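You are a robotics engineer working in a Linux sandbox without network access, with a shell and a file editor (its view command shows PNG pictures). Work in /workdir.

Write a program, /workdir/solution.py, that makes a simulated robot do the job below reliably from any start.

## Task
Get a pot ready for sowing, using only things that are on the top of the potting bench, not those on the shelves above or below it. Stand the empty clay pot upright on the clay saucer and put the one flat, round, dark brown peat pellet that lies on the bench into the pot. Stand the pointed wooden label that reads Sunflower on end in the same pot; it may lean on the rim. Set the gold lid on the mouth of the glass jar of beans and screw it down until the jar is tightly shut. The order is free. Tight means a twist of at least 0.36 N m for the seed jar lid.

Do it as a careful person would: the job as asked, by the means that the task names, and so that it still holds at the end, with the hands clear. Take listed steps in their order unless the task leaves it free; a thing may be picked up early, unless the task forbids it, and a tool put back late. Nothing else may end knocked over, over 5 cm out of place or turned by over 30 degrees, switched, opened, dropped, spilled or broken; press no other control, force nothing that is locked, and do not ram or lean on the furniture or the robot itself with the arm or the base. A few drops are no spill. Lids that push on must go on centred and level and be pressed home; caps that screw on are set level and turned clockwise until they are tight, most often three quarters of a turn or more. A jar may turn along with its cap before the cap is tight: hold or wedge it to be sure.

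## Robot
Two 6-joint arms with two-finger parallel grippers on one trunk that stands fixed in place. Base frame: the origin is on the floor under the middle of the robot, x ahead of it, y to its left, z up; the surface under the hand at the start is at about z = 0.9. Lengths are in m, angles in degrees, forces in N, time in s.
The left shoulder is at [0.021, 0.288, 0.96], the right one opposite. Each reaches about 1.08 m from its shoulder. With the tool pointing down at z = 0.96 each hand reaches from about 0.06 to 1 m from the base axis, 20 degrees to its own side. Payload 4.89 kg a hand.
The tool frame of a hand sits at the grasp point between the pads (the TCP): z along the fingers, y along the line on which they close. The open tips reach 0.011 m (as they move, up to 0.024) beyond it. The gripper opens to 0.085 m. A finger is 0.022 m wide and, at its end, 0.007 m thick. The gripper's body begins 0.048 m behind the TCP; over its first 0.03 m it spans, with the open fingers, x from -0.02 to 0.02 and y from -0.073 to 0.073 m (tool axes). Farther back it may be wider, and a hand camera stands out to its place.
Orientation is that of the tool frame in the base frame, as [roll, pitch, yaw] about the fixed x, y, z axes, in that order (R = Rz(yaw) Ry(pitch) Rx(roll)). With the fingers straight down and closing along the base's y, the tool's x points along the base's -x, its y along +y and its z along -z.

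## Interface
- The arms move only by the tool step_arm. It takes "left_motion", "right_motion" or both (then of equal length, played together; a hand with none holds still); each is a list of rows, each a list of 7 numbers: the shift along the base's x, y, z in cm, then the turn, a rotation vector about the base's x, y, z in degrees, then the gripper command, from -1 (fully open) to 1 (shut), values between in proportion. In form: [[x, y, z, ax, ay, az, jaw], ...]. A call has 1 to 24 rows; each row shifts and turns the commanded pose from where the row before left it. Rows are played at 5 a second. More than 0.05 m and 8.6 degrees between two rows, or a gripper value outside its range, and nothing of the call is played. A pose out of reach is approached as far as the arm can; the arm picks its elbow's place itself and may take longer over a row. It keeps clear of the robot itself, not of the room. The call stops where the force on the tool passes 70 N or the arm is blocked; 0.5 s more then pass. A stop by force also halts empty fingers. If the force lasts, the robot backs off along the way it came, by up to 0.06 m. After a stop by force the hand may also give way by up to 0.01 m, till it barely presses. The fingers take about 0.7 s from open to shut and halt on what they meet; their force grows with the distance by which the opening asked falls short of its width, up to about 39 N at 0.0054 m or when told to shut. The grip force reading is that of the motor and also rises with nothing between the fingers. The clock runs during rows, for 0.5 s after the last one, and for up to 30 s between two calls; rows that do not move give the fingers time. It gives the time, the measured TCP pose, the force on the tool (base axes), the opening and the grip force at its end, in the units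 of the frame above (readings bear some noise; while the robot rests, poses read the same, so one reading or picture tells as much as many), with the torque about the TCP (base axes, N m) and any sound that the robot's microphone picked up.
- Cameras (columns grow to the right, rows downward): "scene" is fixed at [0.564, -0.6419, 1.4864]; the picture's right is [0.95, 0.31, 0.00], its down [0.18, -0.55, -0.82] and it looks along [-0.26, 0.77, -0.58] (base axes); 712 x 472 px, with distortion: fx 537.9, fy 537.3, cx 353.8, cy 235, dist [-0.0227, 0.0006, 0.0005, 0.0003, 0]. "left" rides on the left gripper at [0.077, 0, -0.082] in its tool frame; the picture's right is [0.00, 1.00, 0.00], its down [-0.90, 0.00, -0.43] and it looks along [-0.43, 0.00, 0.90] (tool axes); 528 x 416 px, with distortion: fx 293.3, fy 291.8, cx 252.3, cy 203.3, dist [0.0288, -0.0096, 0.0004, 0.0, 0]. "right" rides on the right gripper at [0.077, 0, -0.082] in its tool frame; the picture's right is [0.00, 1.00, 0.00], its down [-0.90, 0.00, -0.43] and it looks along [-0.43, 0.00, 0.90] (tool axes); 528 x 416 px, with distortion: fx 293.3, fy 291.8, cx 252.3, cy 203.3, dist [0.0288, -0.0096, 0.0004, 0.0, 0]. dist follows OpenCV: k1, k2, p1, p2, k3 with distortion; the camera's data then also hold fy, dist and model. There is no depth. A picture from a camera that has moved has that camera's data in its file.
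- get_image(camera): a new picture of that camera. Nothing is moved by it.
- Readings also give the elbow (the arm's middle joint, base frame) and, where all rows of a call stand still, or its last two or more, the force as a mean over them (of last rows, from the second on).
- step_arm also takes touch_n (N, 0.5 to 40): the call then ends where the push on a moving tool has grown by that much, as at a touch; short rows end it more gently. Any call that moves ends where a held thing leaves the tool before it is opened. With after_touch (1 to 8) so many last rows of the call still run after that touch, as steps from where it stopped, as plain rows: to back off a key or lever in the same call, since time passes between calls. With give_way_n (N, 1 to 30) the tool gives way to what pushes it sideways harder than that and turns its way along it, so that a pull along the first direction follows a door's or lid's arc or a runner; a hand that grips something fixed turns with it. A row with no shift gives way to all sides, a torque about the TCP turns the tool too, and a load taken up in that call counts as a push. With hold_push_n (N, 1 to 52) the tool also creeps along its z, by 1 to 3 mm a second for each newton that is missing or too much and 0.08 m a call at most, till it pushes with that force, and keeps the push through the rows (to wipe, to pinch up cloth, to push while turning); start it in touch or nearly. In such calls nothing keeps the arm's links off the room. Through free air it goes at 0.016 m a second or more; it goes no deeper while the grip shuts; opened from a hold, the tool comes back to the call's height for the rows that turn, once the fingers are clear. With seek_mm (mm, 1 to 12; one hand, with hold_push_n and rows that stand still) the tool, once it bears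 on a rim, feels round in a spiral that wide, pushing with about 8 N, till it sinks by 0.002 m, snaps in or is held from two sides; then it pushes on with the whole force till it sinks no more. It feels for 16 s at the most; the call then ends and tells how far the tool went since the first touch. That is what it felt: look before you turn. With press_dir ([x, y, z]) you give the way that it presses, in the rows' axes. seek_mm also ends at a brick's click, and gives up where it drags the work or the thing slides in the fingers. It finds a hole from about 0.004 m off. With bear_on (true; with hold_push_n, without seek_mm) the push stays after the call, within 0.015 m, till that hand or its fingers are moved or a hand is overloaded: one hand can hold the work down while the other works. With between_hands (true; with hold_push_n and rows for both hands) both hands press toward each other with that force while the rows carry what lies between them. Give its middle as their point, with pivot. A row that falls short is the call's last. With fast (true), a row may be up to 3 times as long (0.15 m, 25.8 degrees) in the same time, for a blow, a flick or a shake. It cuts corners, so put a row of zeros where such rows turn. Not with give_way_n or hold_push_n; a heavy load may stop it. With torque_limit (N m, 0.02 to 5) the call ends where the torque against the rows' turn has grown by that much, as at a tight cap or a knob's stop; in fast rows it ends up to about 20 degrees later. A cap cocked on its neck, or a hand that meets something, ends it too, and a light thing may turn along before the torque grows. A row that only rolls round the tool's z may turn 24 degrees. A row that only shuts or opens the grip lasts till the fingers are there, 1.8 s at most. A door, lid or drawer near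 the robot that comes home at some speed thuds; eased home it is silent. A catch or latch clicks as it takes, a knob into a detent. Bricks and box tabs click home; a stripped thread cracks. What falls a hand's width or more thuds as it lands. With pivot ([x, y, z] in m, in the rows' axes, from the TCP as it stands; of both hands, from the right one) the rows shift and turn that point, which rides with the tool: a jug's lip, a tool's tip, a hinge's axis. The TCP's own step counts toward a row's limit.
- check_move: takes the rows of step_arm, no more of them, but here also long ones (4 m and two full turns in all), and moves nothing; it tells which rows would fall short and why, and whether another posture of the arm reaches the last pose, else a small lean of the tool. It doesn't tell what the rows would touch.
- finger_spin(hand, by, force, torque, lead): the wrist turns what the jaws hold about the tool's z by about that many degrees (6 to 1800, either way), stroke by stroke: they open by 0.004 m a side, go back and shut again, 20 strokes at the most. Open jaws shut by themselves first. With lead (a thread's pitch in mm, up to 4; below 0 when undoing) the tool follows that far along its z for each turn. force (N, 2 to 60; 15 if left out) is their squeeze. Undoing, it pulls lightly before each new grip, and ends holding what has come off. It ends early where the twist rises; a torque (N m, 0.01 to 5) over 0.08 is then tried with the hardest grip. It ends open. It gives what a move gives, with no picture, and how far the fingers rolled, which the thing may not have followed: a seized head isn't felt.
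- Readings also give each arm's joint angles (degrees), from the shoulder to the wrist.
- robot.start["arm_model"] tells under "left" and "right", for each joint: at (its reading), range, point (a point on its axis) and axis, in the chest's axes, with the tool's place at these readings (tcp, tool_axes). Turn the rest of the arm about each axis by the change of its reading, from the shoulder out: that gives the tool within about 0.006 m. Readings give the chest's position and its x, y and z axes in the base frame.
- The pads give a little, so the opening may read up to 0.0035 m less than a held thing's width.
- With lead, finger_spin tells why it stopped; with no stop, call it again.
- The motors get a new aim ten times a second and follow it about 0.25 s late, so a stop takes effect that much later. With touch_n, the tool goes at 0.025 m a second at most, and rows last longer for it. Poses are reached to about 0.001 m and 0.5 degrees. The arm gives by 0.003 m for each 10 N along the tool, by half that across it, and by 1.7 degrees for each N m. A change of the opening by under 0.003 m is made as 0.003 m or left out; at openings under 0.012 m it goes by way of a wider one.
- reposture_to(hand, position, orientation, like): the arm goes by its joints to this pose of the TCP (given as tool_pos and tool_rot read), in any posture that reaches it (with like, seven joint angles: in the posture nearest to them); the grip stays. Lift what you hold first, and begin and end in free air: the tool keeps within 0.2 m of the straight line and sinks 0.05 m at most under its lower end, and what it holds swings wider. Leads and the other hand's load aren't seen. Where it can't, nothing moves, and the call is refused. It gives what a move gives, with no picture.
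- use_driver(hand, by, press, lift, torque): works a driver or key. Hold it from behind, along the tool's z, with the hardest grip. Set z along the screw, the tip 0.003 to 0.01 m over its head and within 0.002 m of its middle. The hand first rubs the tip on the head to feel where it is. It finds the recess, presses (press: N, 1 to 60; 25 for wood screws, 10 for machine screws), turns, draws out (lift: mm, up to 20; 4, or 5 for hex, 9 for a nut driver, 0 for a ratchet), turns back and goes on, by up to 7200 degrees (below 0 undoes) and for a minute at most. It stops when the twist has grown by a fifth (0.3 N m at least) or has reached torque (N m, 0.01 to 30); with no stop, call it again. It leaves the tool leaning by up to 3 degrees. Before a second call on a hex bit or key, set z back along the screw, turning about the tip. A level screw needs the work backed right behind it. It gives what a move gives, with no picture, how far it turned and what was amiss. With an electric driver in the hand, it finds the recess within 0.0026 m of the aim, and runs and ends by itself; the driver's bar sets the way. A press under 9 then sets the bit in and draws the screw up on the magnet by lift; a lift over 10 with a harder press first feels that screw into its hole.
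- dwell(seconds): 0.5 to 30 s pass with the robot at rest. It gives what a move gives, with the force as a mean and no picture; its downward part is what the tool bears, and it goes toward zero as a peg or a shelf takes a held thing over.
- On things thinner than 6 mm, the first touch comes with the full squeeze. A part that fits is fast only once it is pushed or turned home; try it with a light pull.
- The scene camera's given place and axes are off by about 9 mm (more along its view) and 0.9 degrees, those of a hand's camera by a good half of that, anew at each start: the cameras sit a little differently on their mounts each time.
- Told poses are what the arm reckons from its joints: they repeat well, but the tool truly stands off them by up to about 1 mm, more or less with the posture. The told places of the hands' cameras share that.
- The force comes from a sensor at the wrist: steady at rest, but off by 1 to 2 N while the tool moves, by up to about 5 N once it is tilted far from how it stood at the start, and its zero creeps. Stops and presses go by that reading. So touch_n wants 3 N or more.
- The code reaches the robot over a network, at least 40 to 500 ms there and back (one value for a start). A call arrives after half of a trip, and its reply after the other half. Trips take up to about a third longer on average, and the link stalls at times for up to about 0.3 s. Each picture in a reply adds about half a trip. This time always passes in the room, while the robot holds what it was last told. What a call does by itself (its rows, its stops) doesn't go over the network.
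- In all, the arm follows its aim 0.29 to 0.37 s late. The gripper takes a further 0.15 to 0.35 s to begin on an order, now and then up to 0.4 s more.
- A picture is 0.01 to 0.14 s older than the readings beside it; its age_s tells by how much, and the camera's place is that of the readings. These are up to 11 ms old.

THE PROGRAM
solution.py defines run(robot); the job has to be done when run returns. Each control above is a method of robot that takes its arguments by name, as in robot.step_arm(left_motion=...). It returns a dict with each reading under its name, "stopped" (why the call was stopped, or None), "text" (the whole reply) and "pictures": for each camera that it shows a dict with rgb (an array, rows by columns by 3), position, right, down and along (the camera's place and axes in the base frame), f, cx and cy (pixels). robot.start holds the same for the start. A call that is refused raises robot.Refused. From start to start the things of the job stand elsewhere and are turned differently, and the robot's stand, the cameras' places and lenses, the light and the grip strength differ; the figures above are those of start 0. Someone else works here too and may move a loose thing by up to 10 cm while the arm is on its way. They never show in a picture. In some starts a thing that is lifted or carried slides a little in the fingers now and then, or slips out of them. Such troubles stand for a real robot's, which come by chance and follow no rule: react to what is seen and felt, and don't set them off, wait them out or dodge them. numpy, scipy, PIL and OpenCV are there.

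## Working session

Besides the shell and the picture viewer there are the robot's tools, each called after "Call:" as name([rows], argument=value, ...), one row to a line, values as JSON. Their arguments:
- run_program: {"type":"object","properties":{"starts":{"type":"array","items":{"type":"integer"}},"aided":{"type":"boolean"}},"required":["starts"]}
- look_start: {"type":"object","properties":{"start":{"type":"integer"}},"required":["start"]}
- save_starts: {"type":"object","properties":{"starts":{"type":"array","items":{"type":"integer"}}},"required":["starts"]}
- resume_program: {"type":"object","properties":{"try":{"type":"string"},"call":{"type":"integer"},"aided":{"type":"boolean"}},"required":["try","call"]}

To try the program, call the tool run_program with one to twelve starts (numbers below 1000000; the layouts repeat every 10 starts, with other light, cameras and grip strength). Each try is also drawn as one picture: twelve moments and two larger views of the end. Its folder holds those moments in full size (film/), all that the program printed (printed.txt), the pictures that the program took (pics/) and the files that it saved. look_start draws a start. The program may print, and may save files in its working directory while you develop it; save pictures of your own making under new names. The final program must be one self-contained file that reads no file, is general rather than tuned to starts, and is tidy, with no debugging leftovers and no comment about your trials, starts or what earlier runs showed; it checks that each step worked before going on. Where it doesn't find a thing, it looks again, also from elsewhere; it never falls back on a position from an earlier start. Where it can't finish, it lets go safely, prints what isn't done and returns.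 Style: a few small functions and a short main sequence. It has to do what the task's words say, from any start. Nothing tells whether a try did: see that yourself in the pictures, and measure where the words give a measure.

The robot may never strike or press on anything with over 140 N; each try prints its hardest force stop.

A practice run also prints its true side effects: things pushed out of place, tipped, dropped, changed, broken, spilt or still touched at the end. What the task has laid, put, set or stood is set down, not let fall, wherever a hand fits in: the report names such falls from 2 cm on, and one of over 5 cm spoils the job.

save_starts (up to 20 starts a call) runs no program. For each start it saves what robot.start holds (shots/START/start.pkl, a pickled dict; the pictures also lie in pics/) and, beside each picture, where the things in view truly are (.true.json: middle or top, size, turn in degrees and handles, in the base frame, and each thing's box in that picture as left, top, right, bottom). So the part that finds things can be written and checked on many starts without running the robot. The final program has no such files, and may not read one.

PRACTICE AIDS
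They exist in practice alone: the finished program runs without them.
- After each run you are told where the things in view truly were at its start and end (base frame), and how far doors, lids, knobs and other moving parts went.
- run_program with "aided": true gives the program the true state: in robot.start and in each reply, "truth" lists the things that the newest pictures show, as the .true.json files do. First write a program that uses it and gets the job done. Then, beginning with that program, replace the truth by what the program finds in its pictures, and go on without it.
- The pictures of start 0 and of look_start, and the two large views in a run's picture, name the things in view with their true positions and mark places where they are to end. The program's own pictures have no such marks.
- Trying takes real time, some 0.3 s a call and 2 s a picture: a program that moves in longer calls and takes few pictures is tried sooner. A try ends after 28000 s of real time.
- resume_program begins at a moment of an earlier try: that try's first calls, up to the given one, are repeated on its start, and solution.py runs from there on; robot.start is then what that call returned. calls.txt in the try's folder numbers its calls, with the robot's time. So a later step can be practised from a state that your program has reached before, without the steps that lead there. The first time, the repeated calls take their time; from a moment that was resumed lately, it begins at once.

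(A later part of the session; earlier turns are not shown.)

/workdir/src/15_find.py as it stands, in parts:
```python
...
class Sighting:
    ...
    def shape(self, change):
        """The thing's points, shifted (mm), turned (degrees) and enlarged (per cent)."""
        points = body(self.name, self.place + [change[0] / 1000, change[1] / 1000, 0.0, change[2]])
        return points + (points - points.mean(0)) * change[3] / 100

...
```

View /workdir/view/a.png

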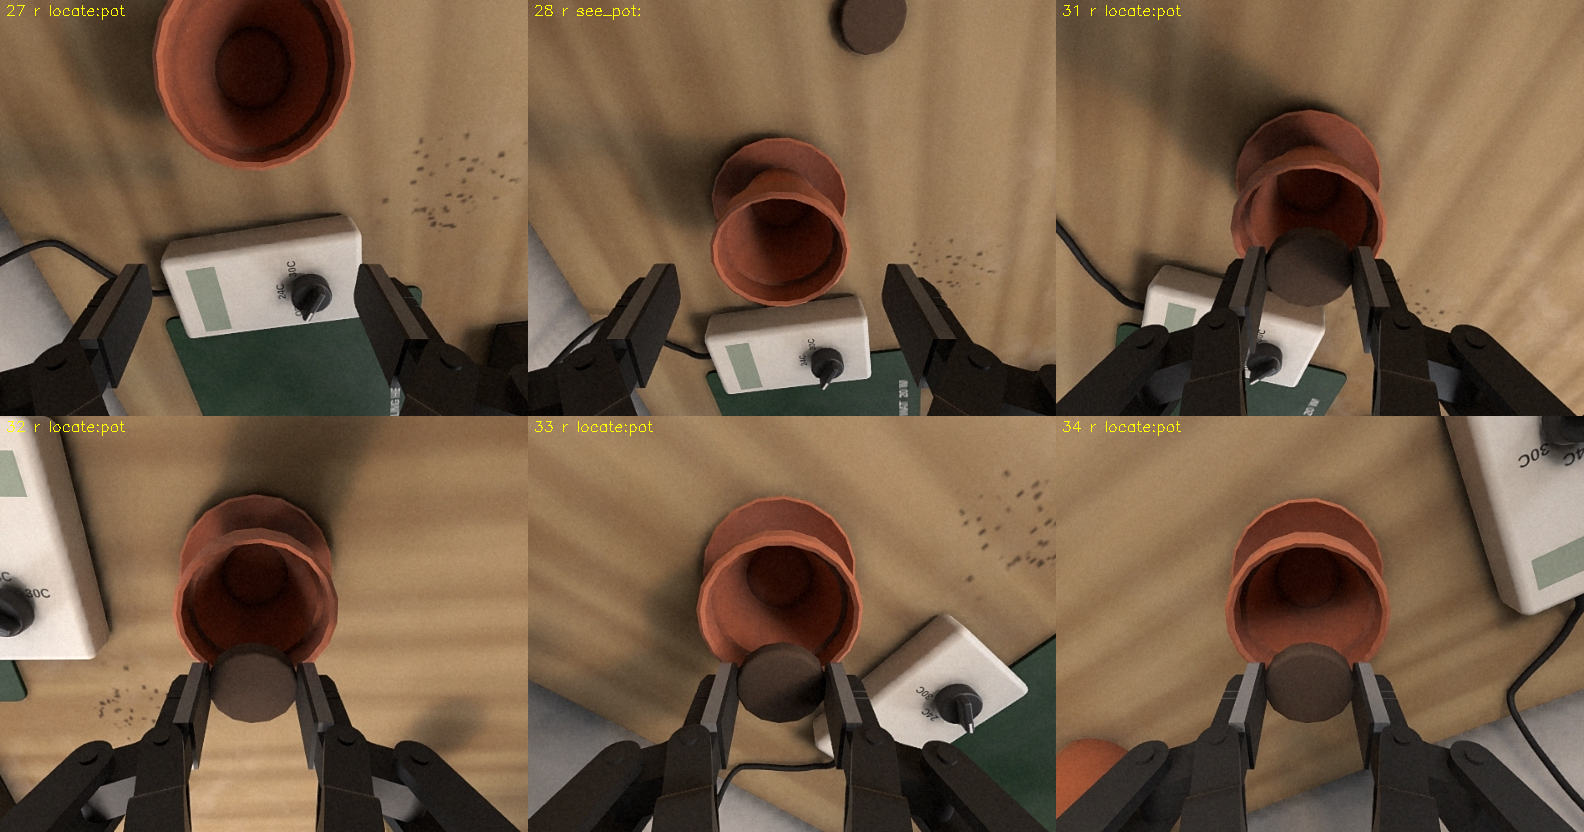

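View /workdir/view/b.png

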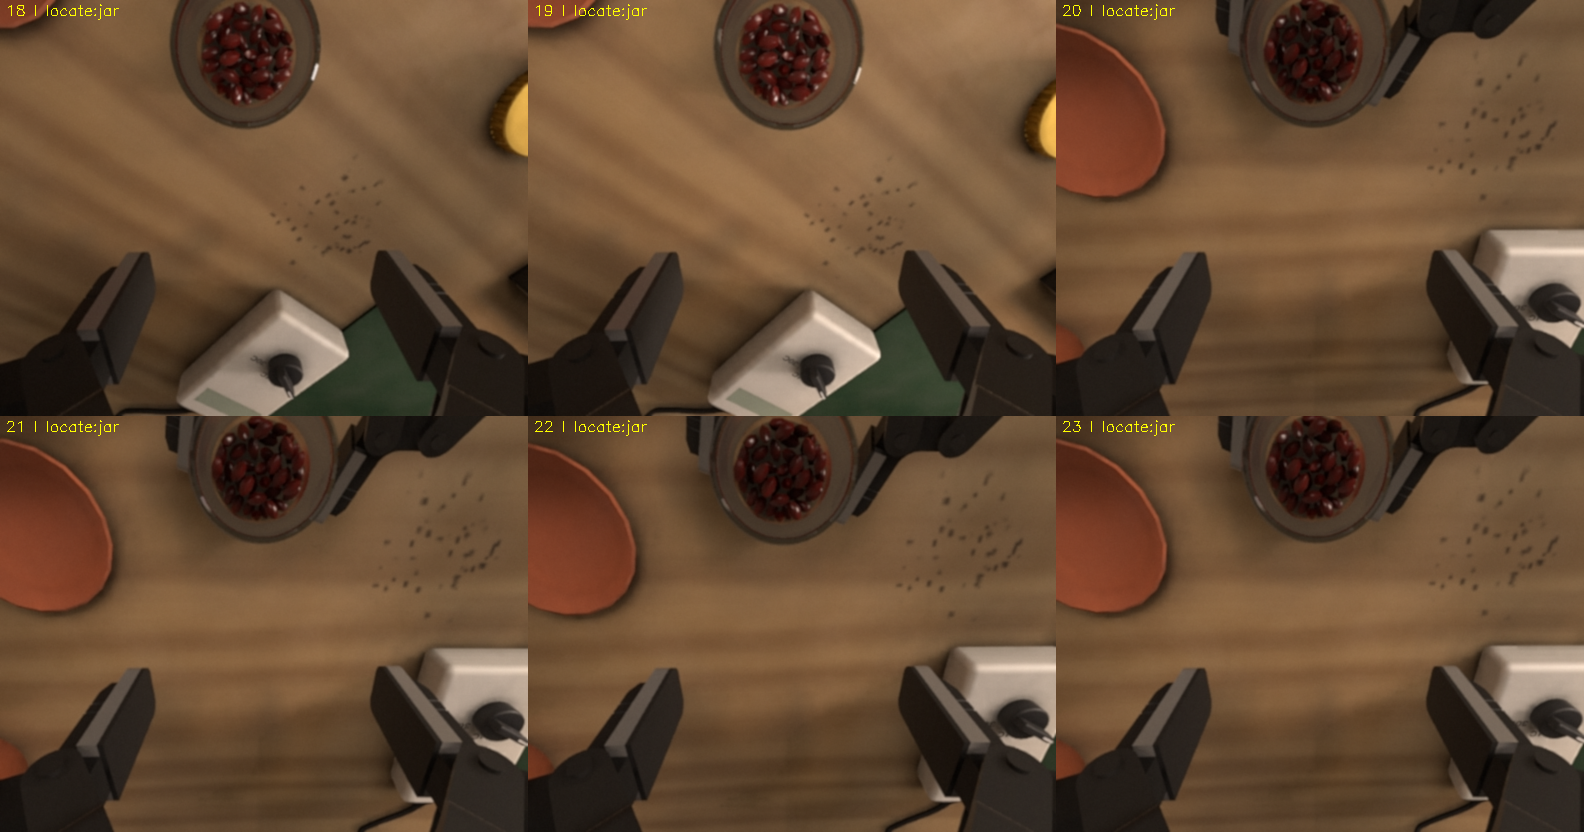

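```bash
cd /workdir && n=$(grep -n "> seat_lid" runs/008_start1/log.txt | cut -d: -f1); sed -n "$n,+400p" runs/008_start1/log.txt | awk '/> stand_pot/{exit} {print}' | sed 's/^ *//; s/stopped in row.*/STOP/' | cut -c1-120 | awk 'NR<48 || NR>135' | head -100
```

```text
> seat_lid
#71 t113 l n7  [0.4258 0.0472 0.9417] [-45.3  -0.1] w 0.0578 F [-0.5, 0.0, -0.1] Tz 0.0 
* jar (0.461, -0.094, 0.9, 11.0, 0)
* lid (0.425, 0.047, 0.918, 164.0, 0)
#72 t115 l n6  [ 0.4428 -0.0504  1.0335] [-71.9  -0. ] w 0.0578 F [0.4, 0.2, -0.4] Tz -0.01 
* lid (0.442, -0.05, 1.01, 138.0, 0)
#73 t116 l n2  [ 0.4614 -0.0928  1.0217] [-70.2  -0. ] w 0.0578 F [0.1, -0.2, 0.7] Tz -0.01 
* lid (0.461, -0.093, 0.998, 139.0, 0)
#74 t119 l n23 {'touch_n': 4.0} [ 0.4615 -0.0929  1.0112] [-70.2  -0.1] w 0.0578 F [0.4, -0.6, 1.5] Tz 0.01 STOP
* lid (0.461, -0.093, 0.988, 139.0, 0)
#75 t129 l n5 {'hold_push_n': 8, 'seek_mm': 5} [ 0.4635 -0.0936  1.005 ] [-69.9   0.1] w 0.0571 F [-0.9, -0.9, 0.4] Tz 0
* jar (0.462, -0.094, 0.9, 12.0, 1)
* lid (0.462, -0.094, 0.981, 139.0, 1)
> release [np.float64(0.4635), np.float64(-0.0936), 0.9815, 0.0]
#76 t130 l n1  [ 0.4636 -0.0937  1.0051] [-69.9   0.1] w 0.0683 F [0.4, -0.7, 0.3] Tz 0.0 
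> screw_down
#77 t131 l n1  [ 0.4636 -0.0937  1.0045] [-69.9   0.1] w 0.0683 F [0.6, -0.2, 2.1] Tz -0.01 
#78 t132 l n1  [ 0.4635 -0.0937  1.0043] [-70.    0.1] w 0.0683 F [0.1, 0.5, 2.5] Tz -0.01 
#79 t134 l n1  [ 0.4633 -0.0937  1.0054] [-70.1  -0.1] w 0.0571 F [-1.5, -0.4, 2.5] Tz -0.02 
#80 t135 l n3  [ 0.4633 -0.0937  1.0054] [-76.9   0. ] w 0.0571 F [-0.5, -0.7, 2.6] Tz 0.05 
* lid (0.462, -0.094, 0.981, 132.0, 1)
#81 t136 l n3  [ 0.4633 -0.0937  1.0053] [-83.9   0.1] w 0.0571 F [0.0, -0.4, 2.6] Tz 0.06 
* lid (0.462, -0.094, 0.981, 125.0, 1)
#82 t138 l n3  [ 0.4633 -0.0936  1.0052] [-90.9   0.1] w 0.0571 F [-0.7, -0.4, 3.2] Tz 0.06 
* lid (0.462, -0.094, 0.981, 118.0, 1)
#83 t139 l n3  [ 0.4632 -0.0937  1.0051] [-97.9   0.2] w 0.0571 F [-0.1, -0.5, 5.2] Tz 0.06 
* lid (0.462, -0.094, 0.981, 111.0, 1)
#84 t140 l n3  [ 0.4633 -0.0935  1.0051] [-105.     0.2] w 0.0571 F [0.2, -2.8, 2.9] Tz 0.05 
* lid (0.462, -0.094, 0.981, 104.0, 1)
#85 t141 l n3  [ 0.4633 -0.0938  1.0049] [-112.1    0.1] w 0.0571 F [-0.4, 0.2, 5.3] Tz 0.04 
* lid (0.462, -0.094, 0.981, 97.0, 1)
#86 t143 l n3  [ 0.4632 -0.0939  1.0047] [-119.3    0.2] w 0.0571 F [0.4, -0.4, 5.5] Tz 0.05 
* lid (0.462, -0.094, 0.981, 90.0, 1)
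#87 t144 l n3  [ 0.4634 -0.0937  1.0047] [-126.2    0.2] w 0.0571 F [-0.5, -2.2, 3.6] Tz 0.06 
* lid (0.462, -0.094, 0.981, 83.0, 1)
#88 t145 l n3  [ 0.4632 -0.0939  1.0046] [-133.2   -0. ] w 0.0571 F [-0.4, -0.6, 6.8] Tz 0.06 
* lid (0.462, -0.094, 0.981, 76.0, 1)
#89 t146 l n3  [ 0.4634 -0.094   1.0045] [-140.1    0.1] w 0.0571 F [-0.2, -0.7, 6.0] Tz 0.05 
* lid (0.462, -0.094, 0.981, 69.0, 1)
#90 t148 l n1  [ 0.4631 -0.0936  1.0043] [-140.1    0.2] w 0.0683 F [-0.4, 0.6, -0.2] Tz -0.02 
* jar (0.462, -0.095, 0.9, 12.0, 1)
* lid (0.463, -0.094, 0.981, 69.0, 1)
#91 t151 l n11  [ 0.4634 -0.0929  1.0029] [-70.   -0.1] w 0.0683 F [-0.9, 2.3, 2.2] Tz -0.11 
* lid (0.462, -0.095, 0.981, 69.0, 1)
#92 t152 l n1  [ 0.4638 -0.0935  1.0027] [-70.1  -0.2] w 0.0683 F [-1.0, 3.4, 2.1] Tz -0.14 
#93 t153 l n1  [ 0.4639 -0.094   1.004 ] [-70.   -0.3] w 0.0683 F [0.1, 2.3, 1.0] Tz -0.1 
#94 t154 l n1  [ 0.4633 -0.0944  1.0053] [-69.8   0. ] w 0.0581 F [-3.1, 2.5, 5.7] Tz -0.07 
#135 t208 l n3  [ 0.4636 -0.0944  1.004 ] [-131.7    0.3] w 0.0581 F [-2.1, 1.4, 4.6] Tz 0.05 
* lid (0.463, -0.095, 0.979, -61.0, 1)
#136 t209 l n3  [ 0.4638 -0.0945  1.004 ] [-133.7    0.3] w 0.0581 F [-3.6, 2.4, 4.8] Tz 0.05 
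* lid (0.463, -0.095, 0.979, -63.0, 1)
#137 t210 l n3  [ 0.4637 -0.0944  1.0039] [-135.5    0.3] w 0.0581 F [-1.4, 1.8, 3.8] Tz 0.04 
* lid (0.463, -0.095, 0.979, -65.0, 1)
#138 t212 l n3  [ 0.4636 -0.0945  1.0039] [-137.8    0.2] w 0.0581 F [-1.4, 1.1, 4.3] Tz 0.05 
* lid (0.463, -0.095, 0.979, -68.0, 1)
#139 t213 l n3  [ 0.4638 -0.0945  1.0039] [-139.5    0.3] w 0.0581 F [-4.0, 2.6, 5.3] Tz 0.05 
* lid (0.463, -0.095, 0.979, -69.0, 1)
#140 t215 l n1  [ 0.4633 -0.0939  1.0037] [-139.4    0.3] w 0.0683 F [-1.6, 1.2, -0.3] Tz -0.01 
* lid (0.463, -0.094, 0.979, -69.0, 1)
#141 t218 l n10  [ 0.4637 -0.0936  1.0022] [-70.9  -0.2] w 0.0686 F [-1.5, 4.2, 2.1] Tz -0.21 
* lid (0.462, -0.095, 0.979, -69.0, 1)
#142 t220 l n1  [ 0.4634 -0.0947  1.004 ] [-70.4  -0.2] w 0.0578 F [-3.5, 3.9, 6.3] Tz -0.08 
* jar (0.462, -0.095, 0.9, 12.0, 0)
* lid (0.463, -0.095, 0.979, -68.0, 0)
#143 t221 l n3  [ 0.4634 -0.0946  1.0039] [-77.   -0.1] w 0.0578 F [-3.3, 2.7, 6.2] Tz 0.04 
* lid (0.463, -0.095, 0.979, -74.0, 0)
#144 t222 l n3  [ 0.4635 -0.0948  1.0039] [-79.3  -0.4] w 0.0578 F [-3.4, 1.4, 7.2] Tz 0.05 
* lid (0.463, -0.095, 0.979, -77.0, 0)
#145 t223 l n3  [ 0.4635 -0.0947  1.0039] [-80.9  -0.2] w 0.0578 F [-3.1, 3.2, 7.0] Tz 0.04 
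* lid (0.463, -0.095, 0.979, -78.0, 0)
#146 t225 l n3  [ 0.4635 -0.0946  1.0038] [-83.3  -0.2] w 0.0578 F [-3.7, 3.3, 7.5] Tz 0.05 
* lid (0.463, -0.095, 0.979, -81.0, 0)
#147 t226 l n3  [ 0.4635 -0.0947  1.0038] [-85.4  -0.3] w 0.0578 F [-2.4, 2.1, 7.5] Tz 0.03 
* lid (0.463, -0.095, 0.979, -83.0, 0)
#148 t227 l n3  [ 0.4635 -0.0947  1.0038] [-87.1  -0.2] w 0.0578 F [-4.1, 2.7, 7.2] Tz 0.04 
* lid (0.463, -0.095, 0.979, -84.0, 0)
#149 t228 l n3  [ 0.4637 -0.0947  1.0038] [-89.4  -0.2] w 0.0578 F [-3.0, 2.2, 7.0] Tz 0.05 
* lid (0.463, -0.095, 0.979, -87.0, 0)
#150 t230 l n3  [ 0.4635 -0.0948  1.0037] [-91.4  -0.3] w 0.0578 F [-3.2, 2.0, 6.4] Tz 0.04 
* lid (0.463, -0.095, 0.979, -89.0, 0)
#151 t231 l n3  [ 0.4636 -0.0947  1.0037] [-93.3  -0.2] w 0.0578 F [-2.7, 1.9, 7.6] Tz 0.04 
* lid (0.463, -0.095, 0.979, -91.0, 0)
#152 t232 l n3  [ 0.4636 -0.0946  1.0037] [-95.3  -0.1] w 0.0578 F [-3.0, 2.5, 7.2] Tz 0.05 
* lid (0.463, -0.095, 0.979, -93.0, 0)
#153 t234 l n3  [ 0.4635 -0.0946  1.0037] [-97.2  -0.1] w 0.0578 F [-1.4, 1.2, 6.0] Tz 0.05 
* lid (0.463, -0.095, 0.979, -95.0, 0)
#154 t235 l n3  [ 0.4633 -0.0946  1.0036] [-99.3  -0.2] w 0.0578 F [-2.1, 1.5, 6.8] Tz 0.02 
* lid (0.462, -0.095, 0.979, -97.0, 0)
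#155 t236 l n3  [ 0.4636 -0.0947  1.0036] [-101.    -0.2] w 0.0578 F [-2.8, 1.9, 6.8] Tz 0.06 
* lid (0.463, -0.095, 0.979, -98.0, 0)
#156 t237 l n3  [ 0.4637 -0.0947  1.0036] [-103.3   -0.2] w 0.0578 F [-3.4, 2.0, 6.7] Tz 0.05 
* lid (0.463, -0.095, 0.979, -101.0, 0)
#157 t238 l n3  [ 0.4633 -0.0945  1.0035] [-105.4   -0.1] w 0.0578 F [-1.4, 1.2, 6.3] Tz 0.05 
* lid (0.462, -0.095, 0.979, -103.0, 0)
#158 t240 l n3  [ 0.4636 -0.0946  1.0036] [-107.    -0.1] w 0.0578 F [-2.9, 2.5, 7.1] Tz 0.08 
* lid (0.463, -0.095, 0.979, -104.0, 0)
#159 t241 l n3  [ 0.4634 -0.0946  1.0035] [-109.2   -0.1] w 0.0578 F [-3.1, 1.4, 7.1] Tz 0.14 
* lid (0.463, -0.095, 0.979, -107.0, 0)
#160 t242 l n3  [ 0.4637 -0.0947  1.0036] [-111.2   -0.1] w 0.0578 F [-3.2, 2.2, 7.3] Tz 0.21 
* lid (0.463, -0.095, 0.979, -109.0, 0)
```

```bash
cd /workdir && grep -n -A1 "> plan_screwing" runs/008_start1/log.txt | cut -c1-200; grep -n -A8 "> hold_jar" runs/008_start1/log.txt | cut -c1-150; ls runs/008_start1 runs/008_start1/film; ls runs; ls exp
```

```text
73:  > plan_screwing
74-    = (<<run_path>.Hand object at 0x7f322f55dd30>, np.float64(-40.0), array([  0.4677,  -0.105 ,   0.955 , 110.    ,  58.    ]))
--
85:  > plan_screwing
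86-    = (<<run_path>.Hand object at 0x7f322f55dd30>, np.float64(-70.0), array([ 0.46 , -0.101,  0.955, 80.   , 58.   ]))
88:  > hold_jar
89-    #51 t83 r n15  [ 0.4474 -0.1702  0.9544] [79.8 57.8] w 0.0851 F [-0.3, 0.7, -0.3] Tz -0.03 
90-    #52 t86 r n15 {'touch_n': 5.0} [ 0.4595 -0.1013  0.9548] [79.6 57.9] w 0.0851 F [-0.6, 1.7, 0.1] Tz -0.09 
91-    #53 t87 r n1  [ 0.4596 -0.1014  0.9548] [80.1 57.9] w 0.0851 F [-0.1, 1.3, 0.1] Tz -0.03 
92-    #54 t88 r n1  [ 0.4608 -0.1006  0.9556] [80.2 58.3] w 0.0851 F [-0.7, 1.1, -0.3] Tz -0.1 
93-    #55 t89 r n1  [ 0.4595 -0.1012  0.9546] [80.1 57.9] w 0.0851 F [-0.8, 0.3, 0.2] Tz -0.08 
94-    #56 t92 r n1  [ 0.4589 -0.101   0.9548] [80.1 57.9] w 0.0561 F [-0.7, 0.9, 0.1] Tz -0.15 
95-       * jar (0.46, -0.095, 0.9, 11.0, 0)
96-  > locate jar
runs/008_start1:
calls.txt
film
film.png
log.txt
pics
printed.txt
shots.pkl
solution.py

runs/008_start1/film:
00_0s.png
01_28s.png
02_45s.png
03_68s.png
04_95s.png
05_113s.png
06_144s.png
07_171s.png
08_213s.png
09_264s.png
10_310s.png
11_368s.png
002_start0
003_start0
004_start0
005_start0
006_start0
007_start1
007_start10
007_start11
007_start12
007_start2
007_start3
007_start4
007_start5
007_start6
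007_start7
007_start8
007_start9
008_start0
008_start1
base.py
debug.py
e1.py
e2.py
e3.py
e4.py
e5.py
e6.py
```

```bash
cd /workdir && python3 -c "
import cv2,numpy as np
a=cv2.imread('runs/008_start1/film/06_144s.png'); print(a.shape)
b=cv2.imread('runs/008_start1/film/08_213s.png')
h,w=a.shape[:2]
cv2.imwrite('view/a.png',np.hstack([a,b]))
"
```

```text
(400, 640, 3)
```

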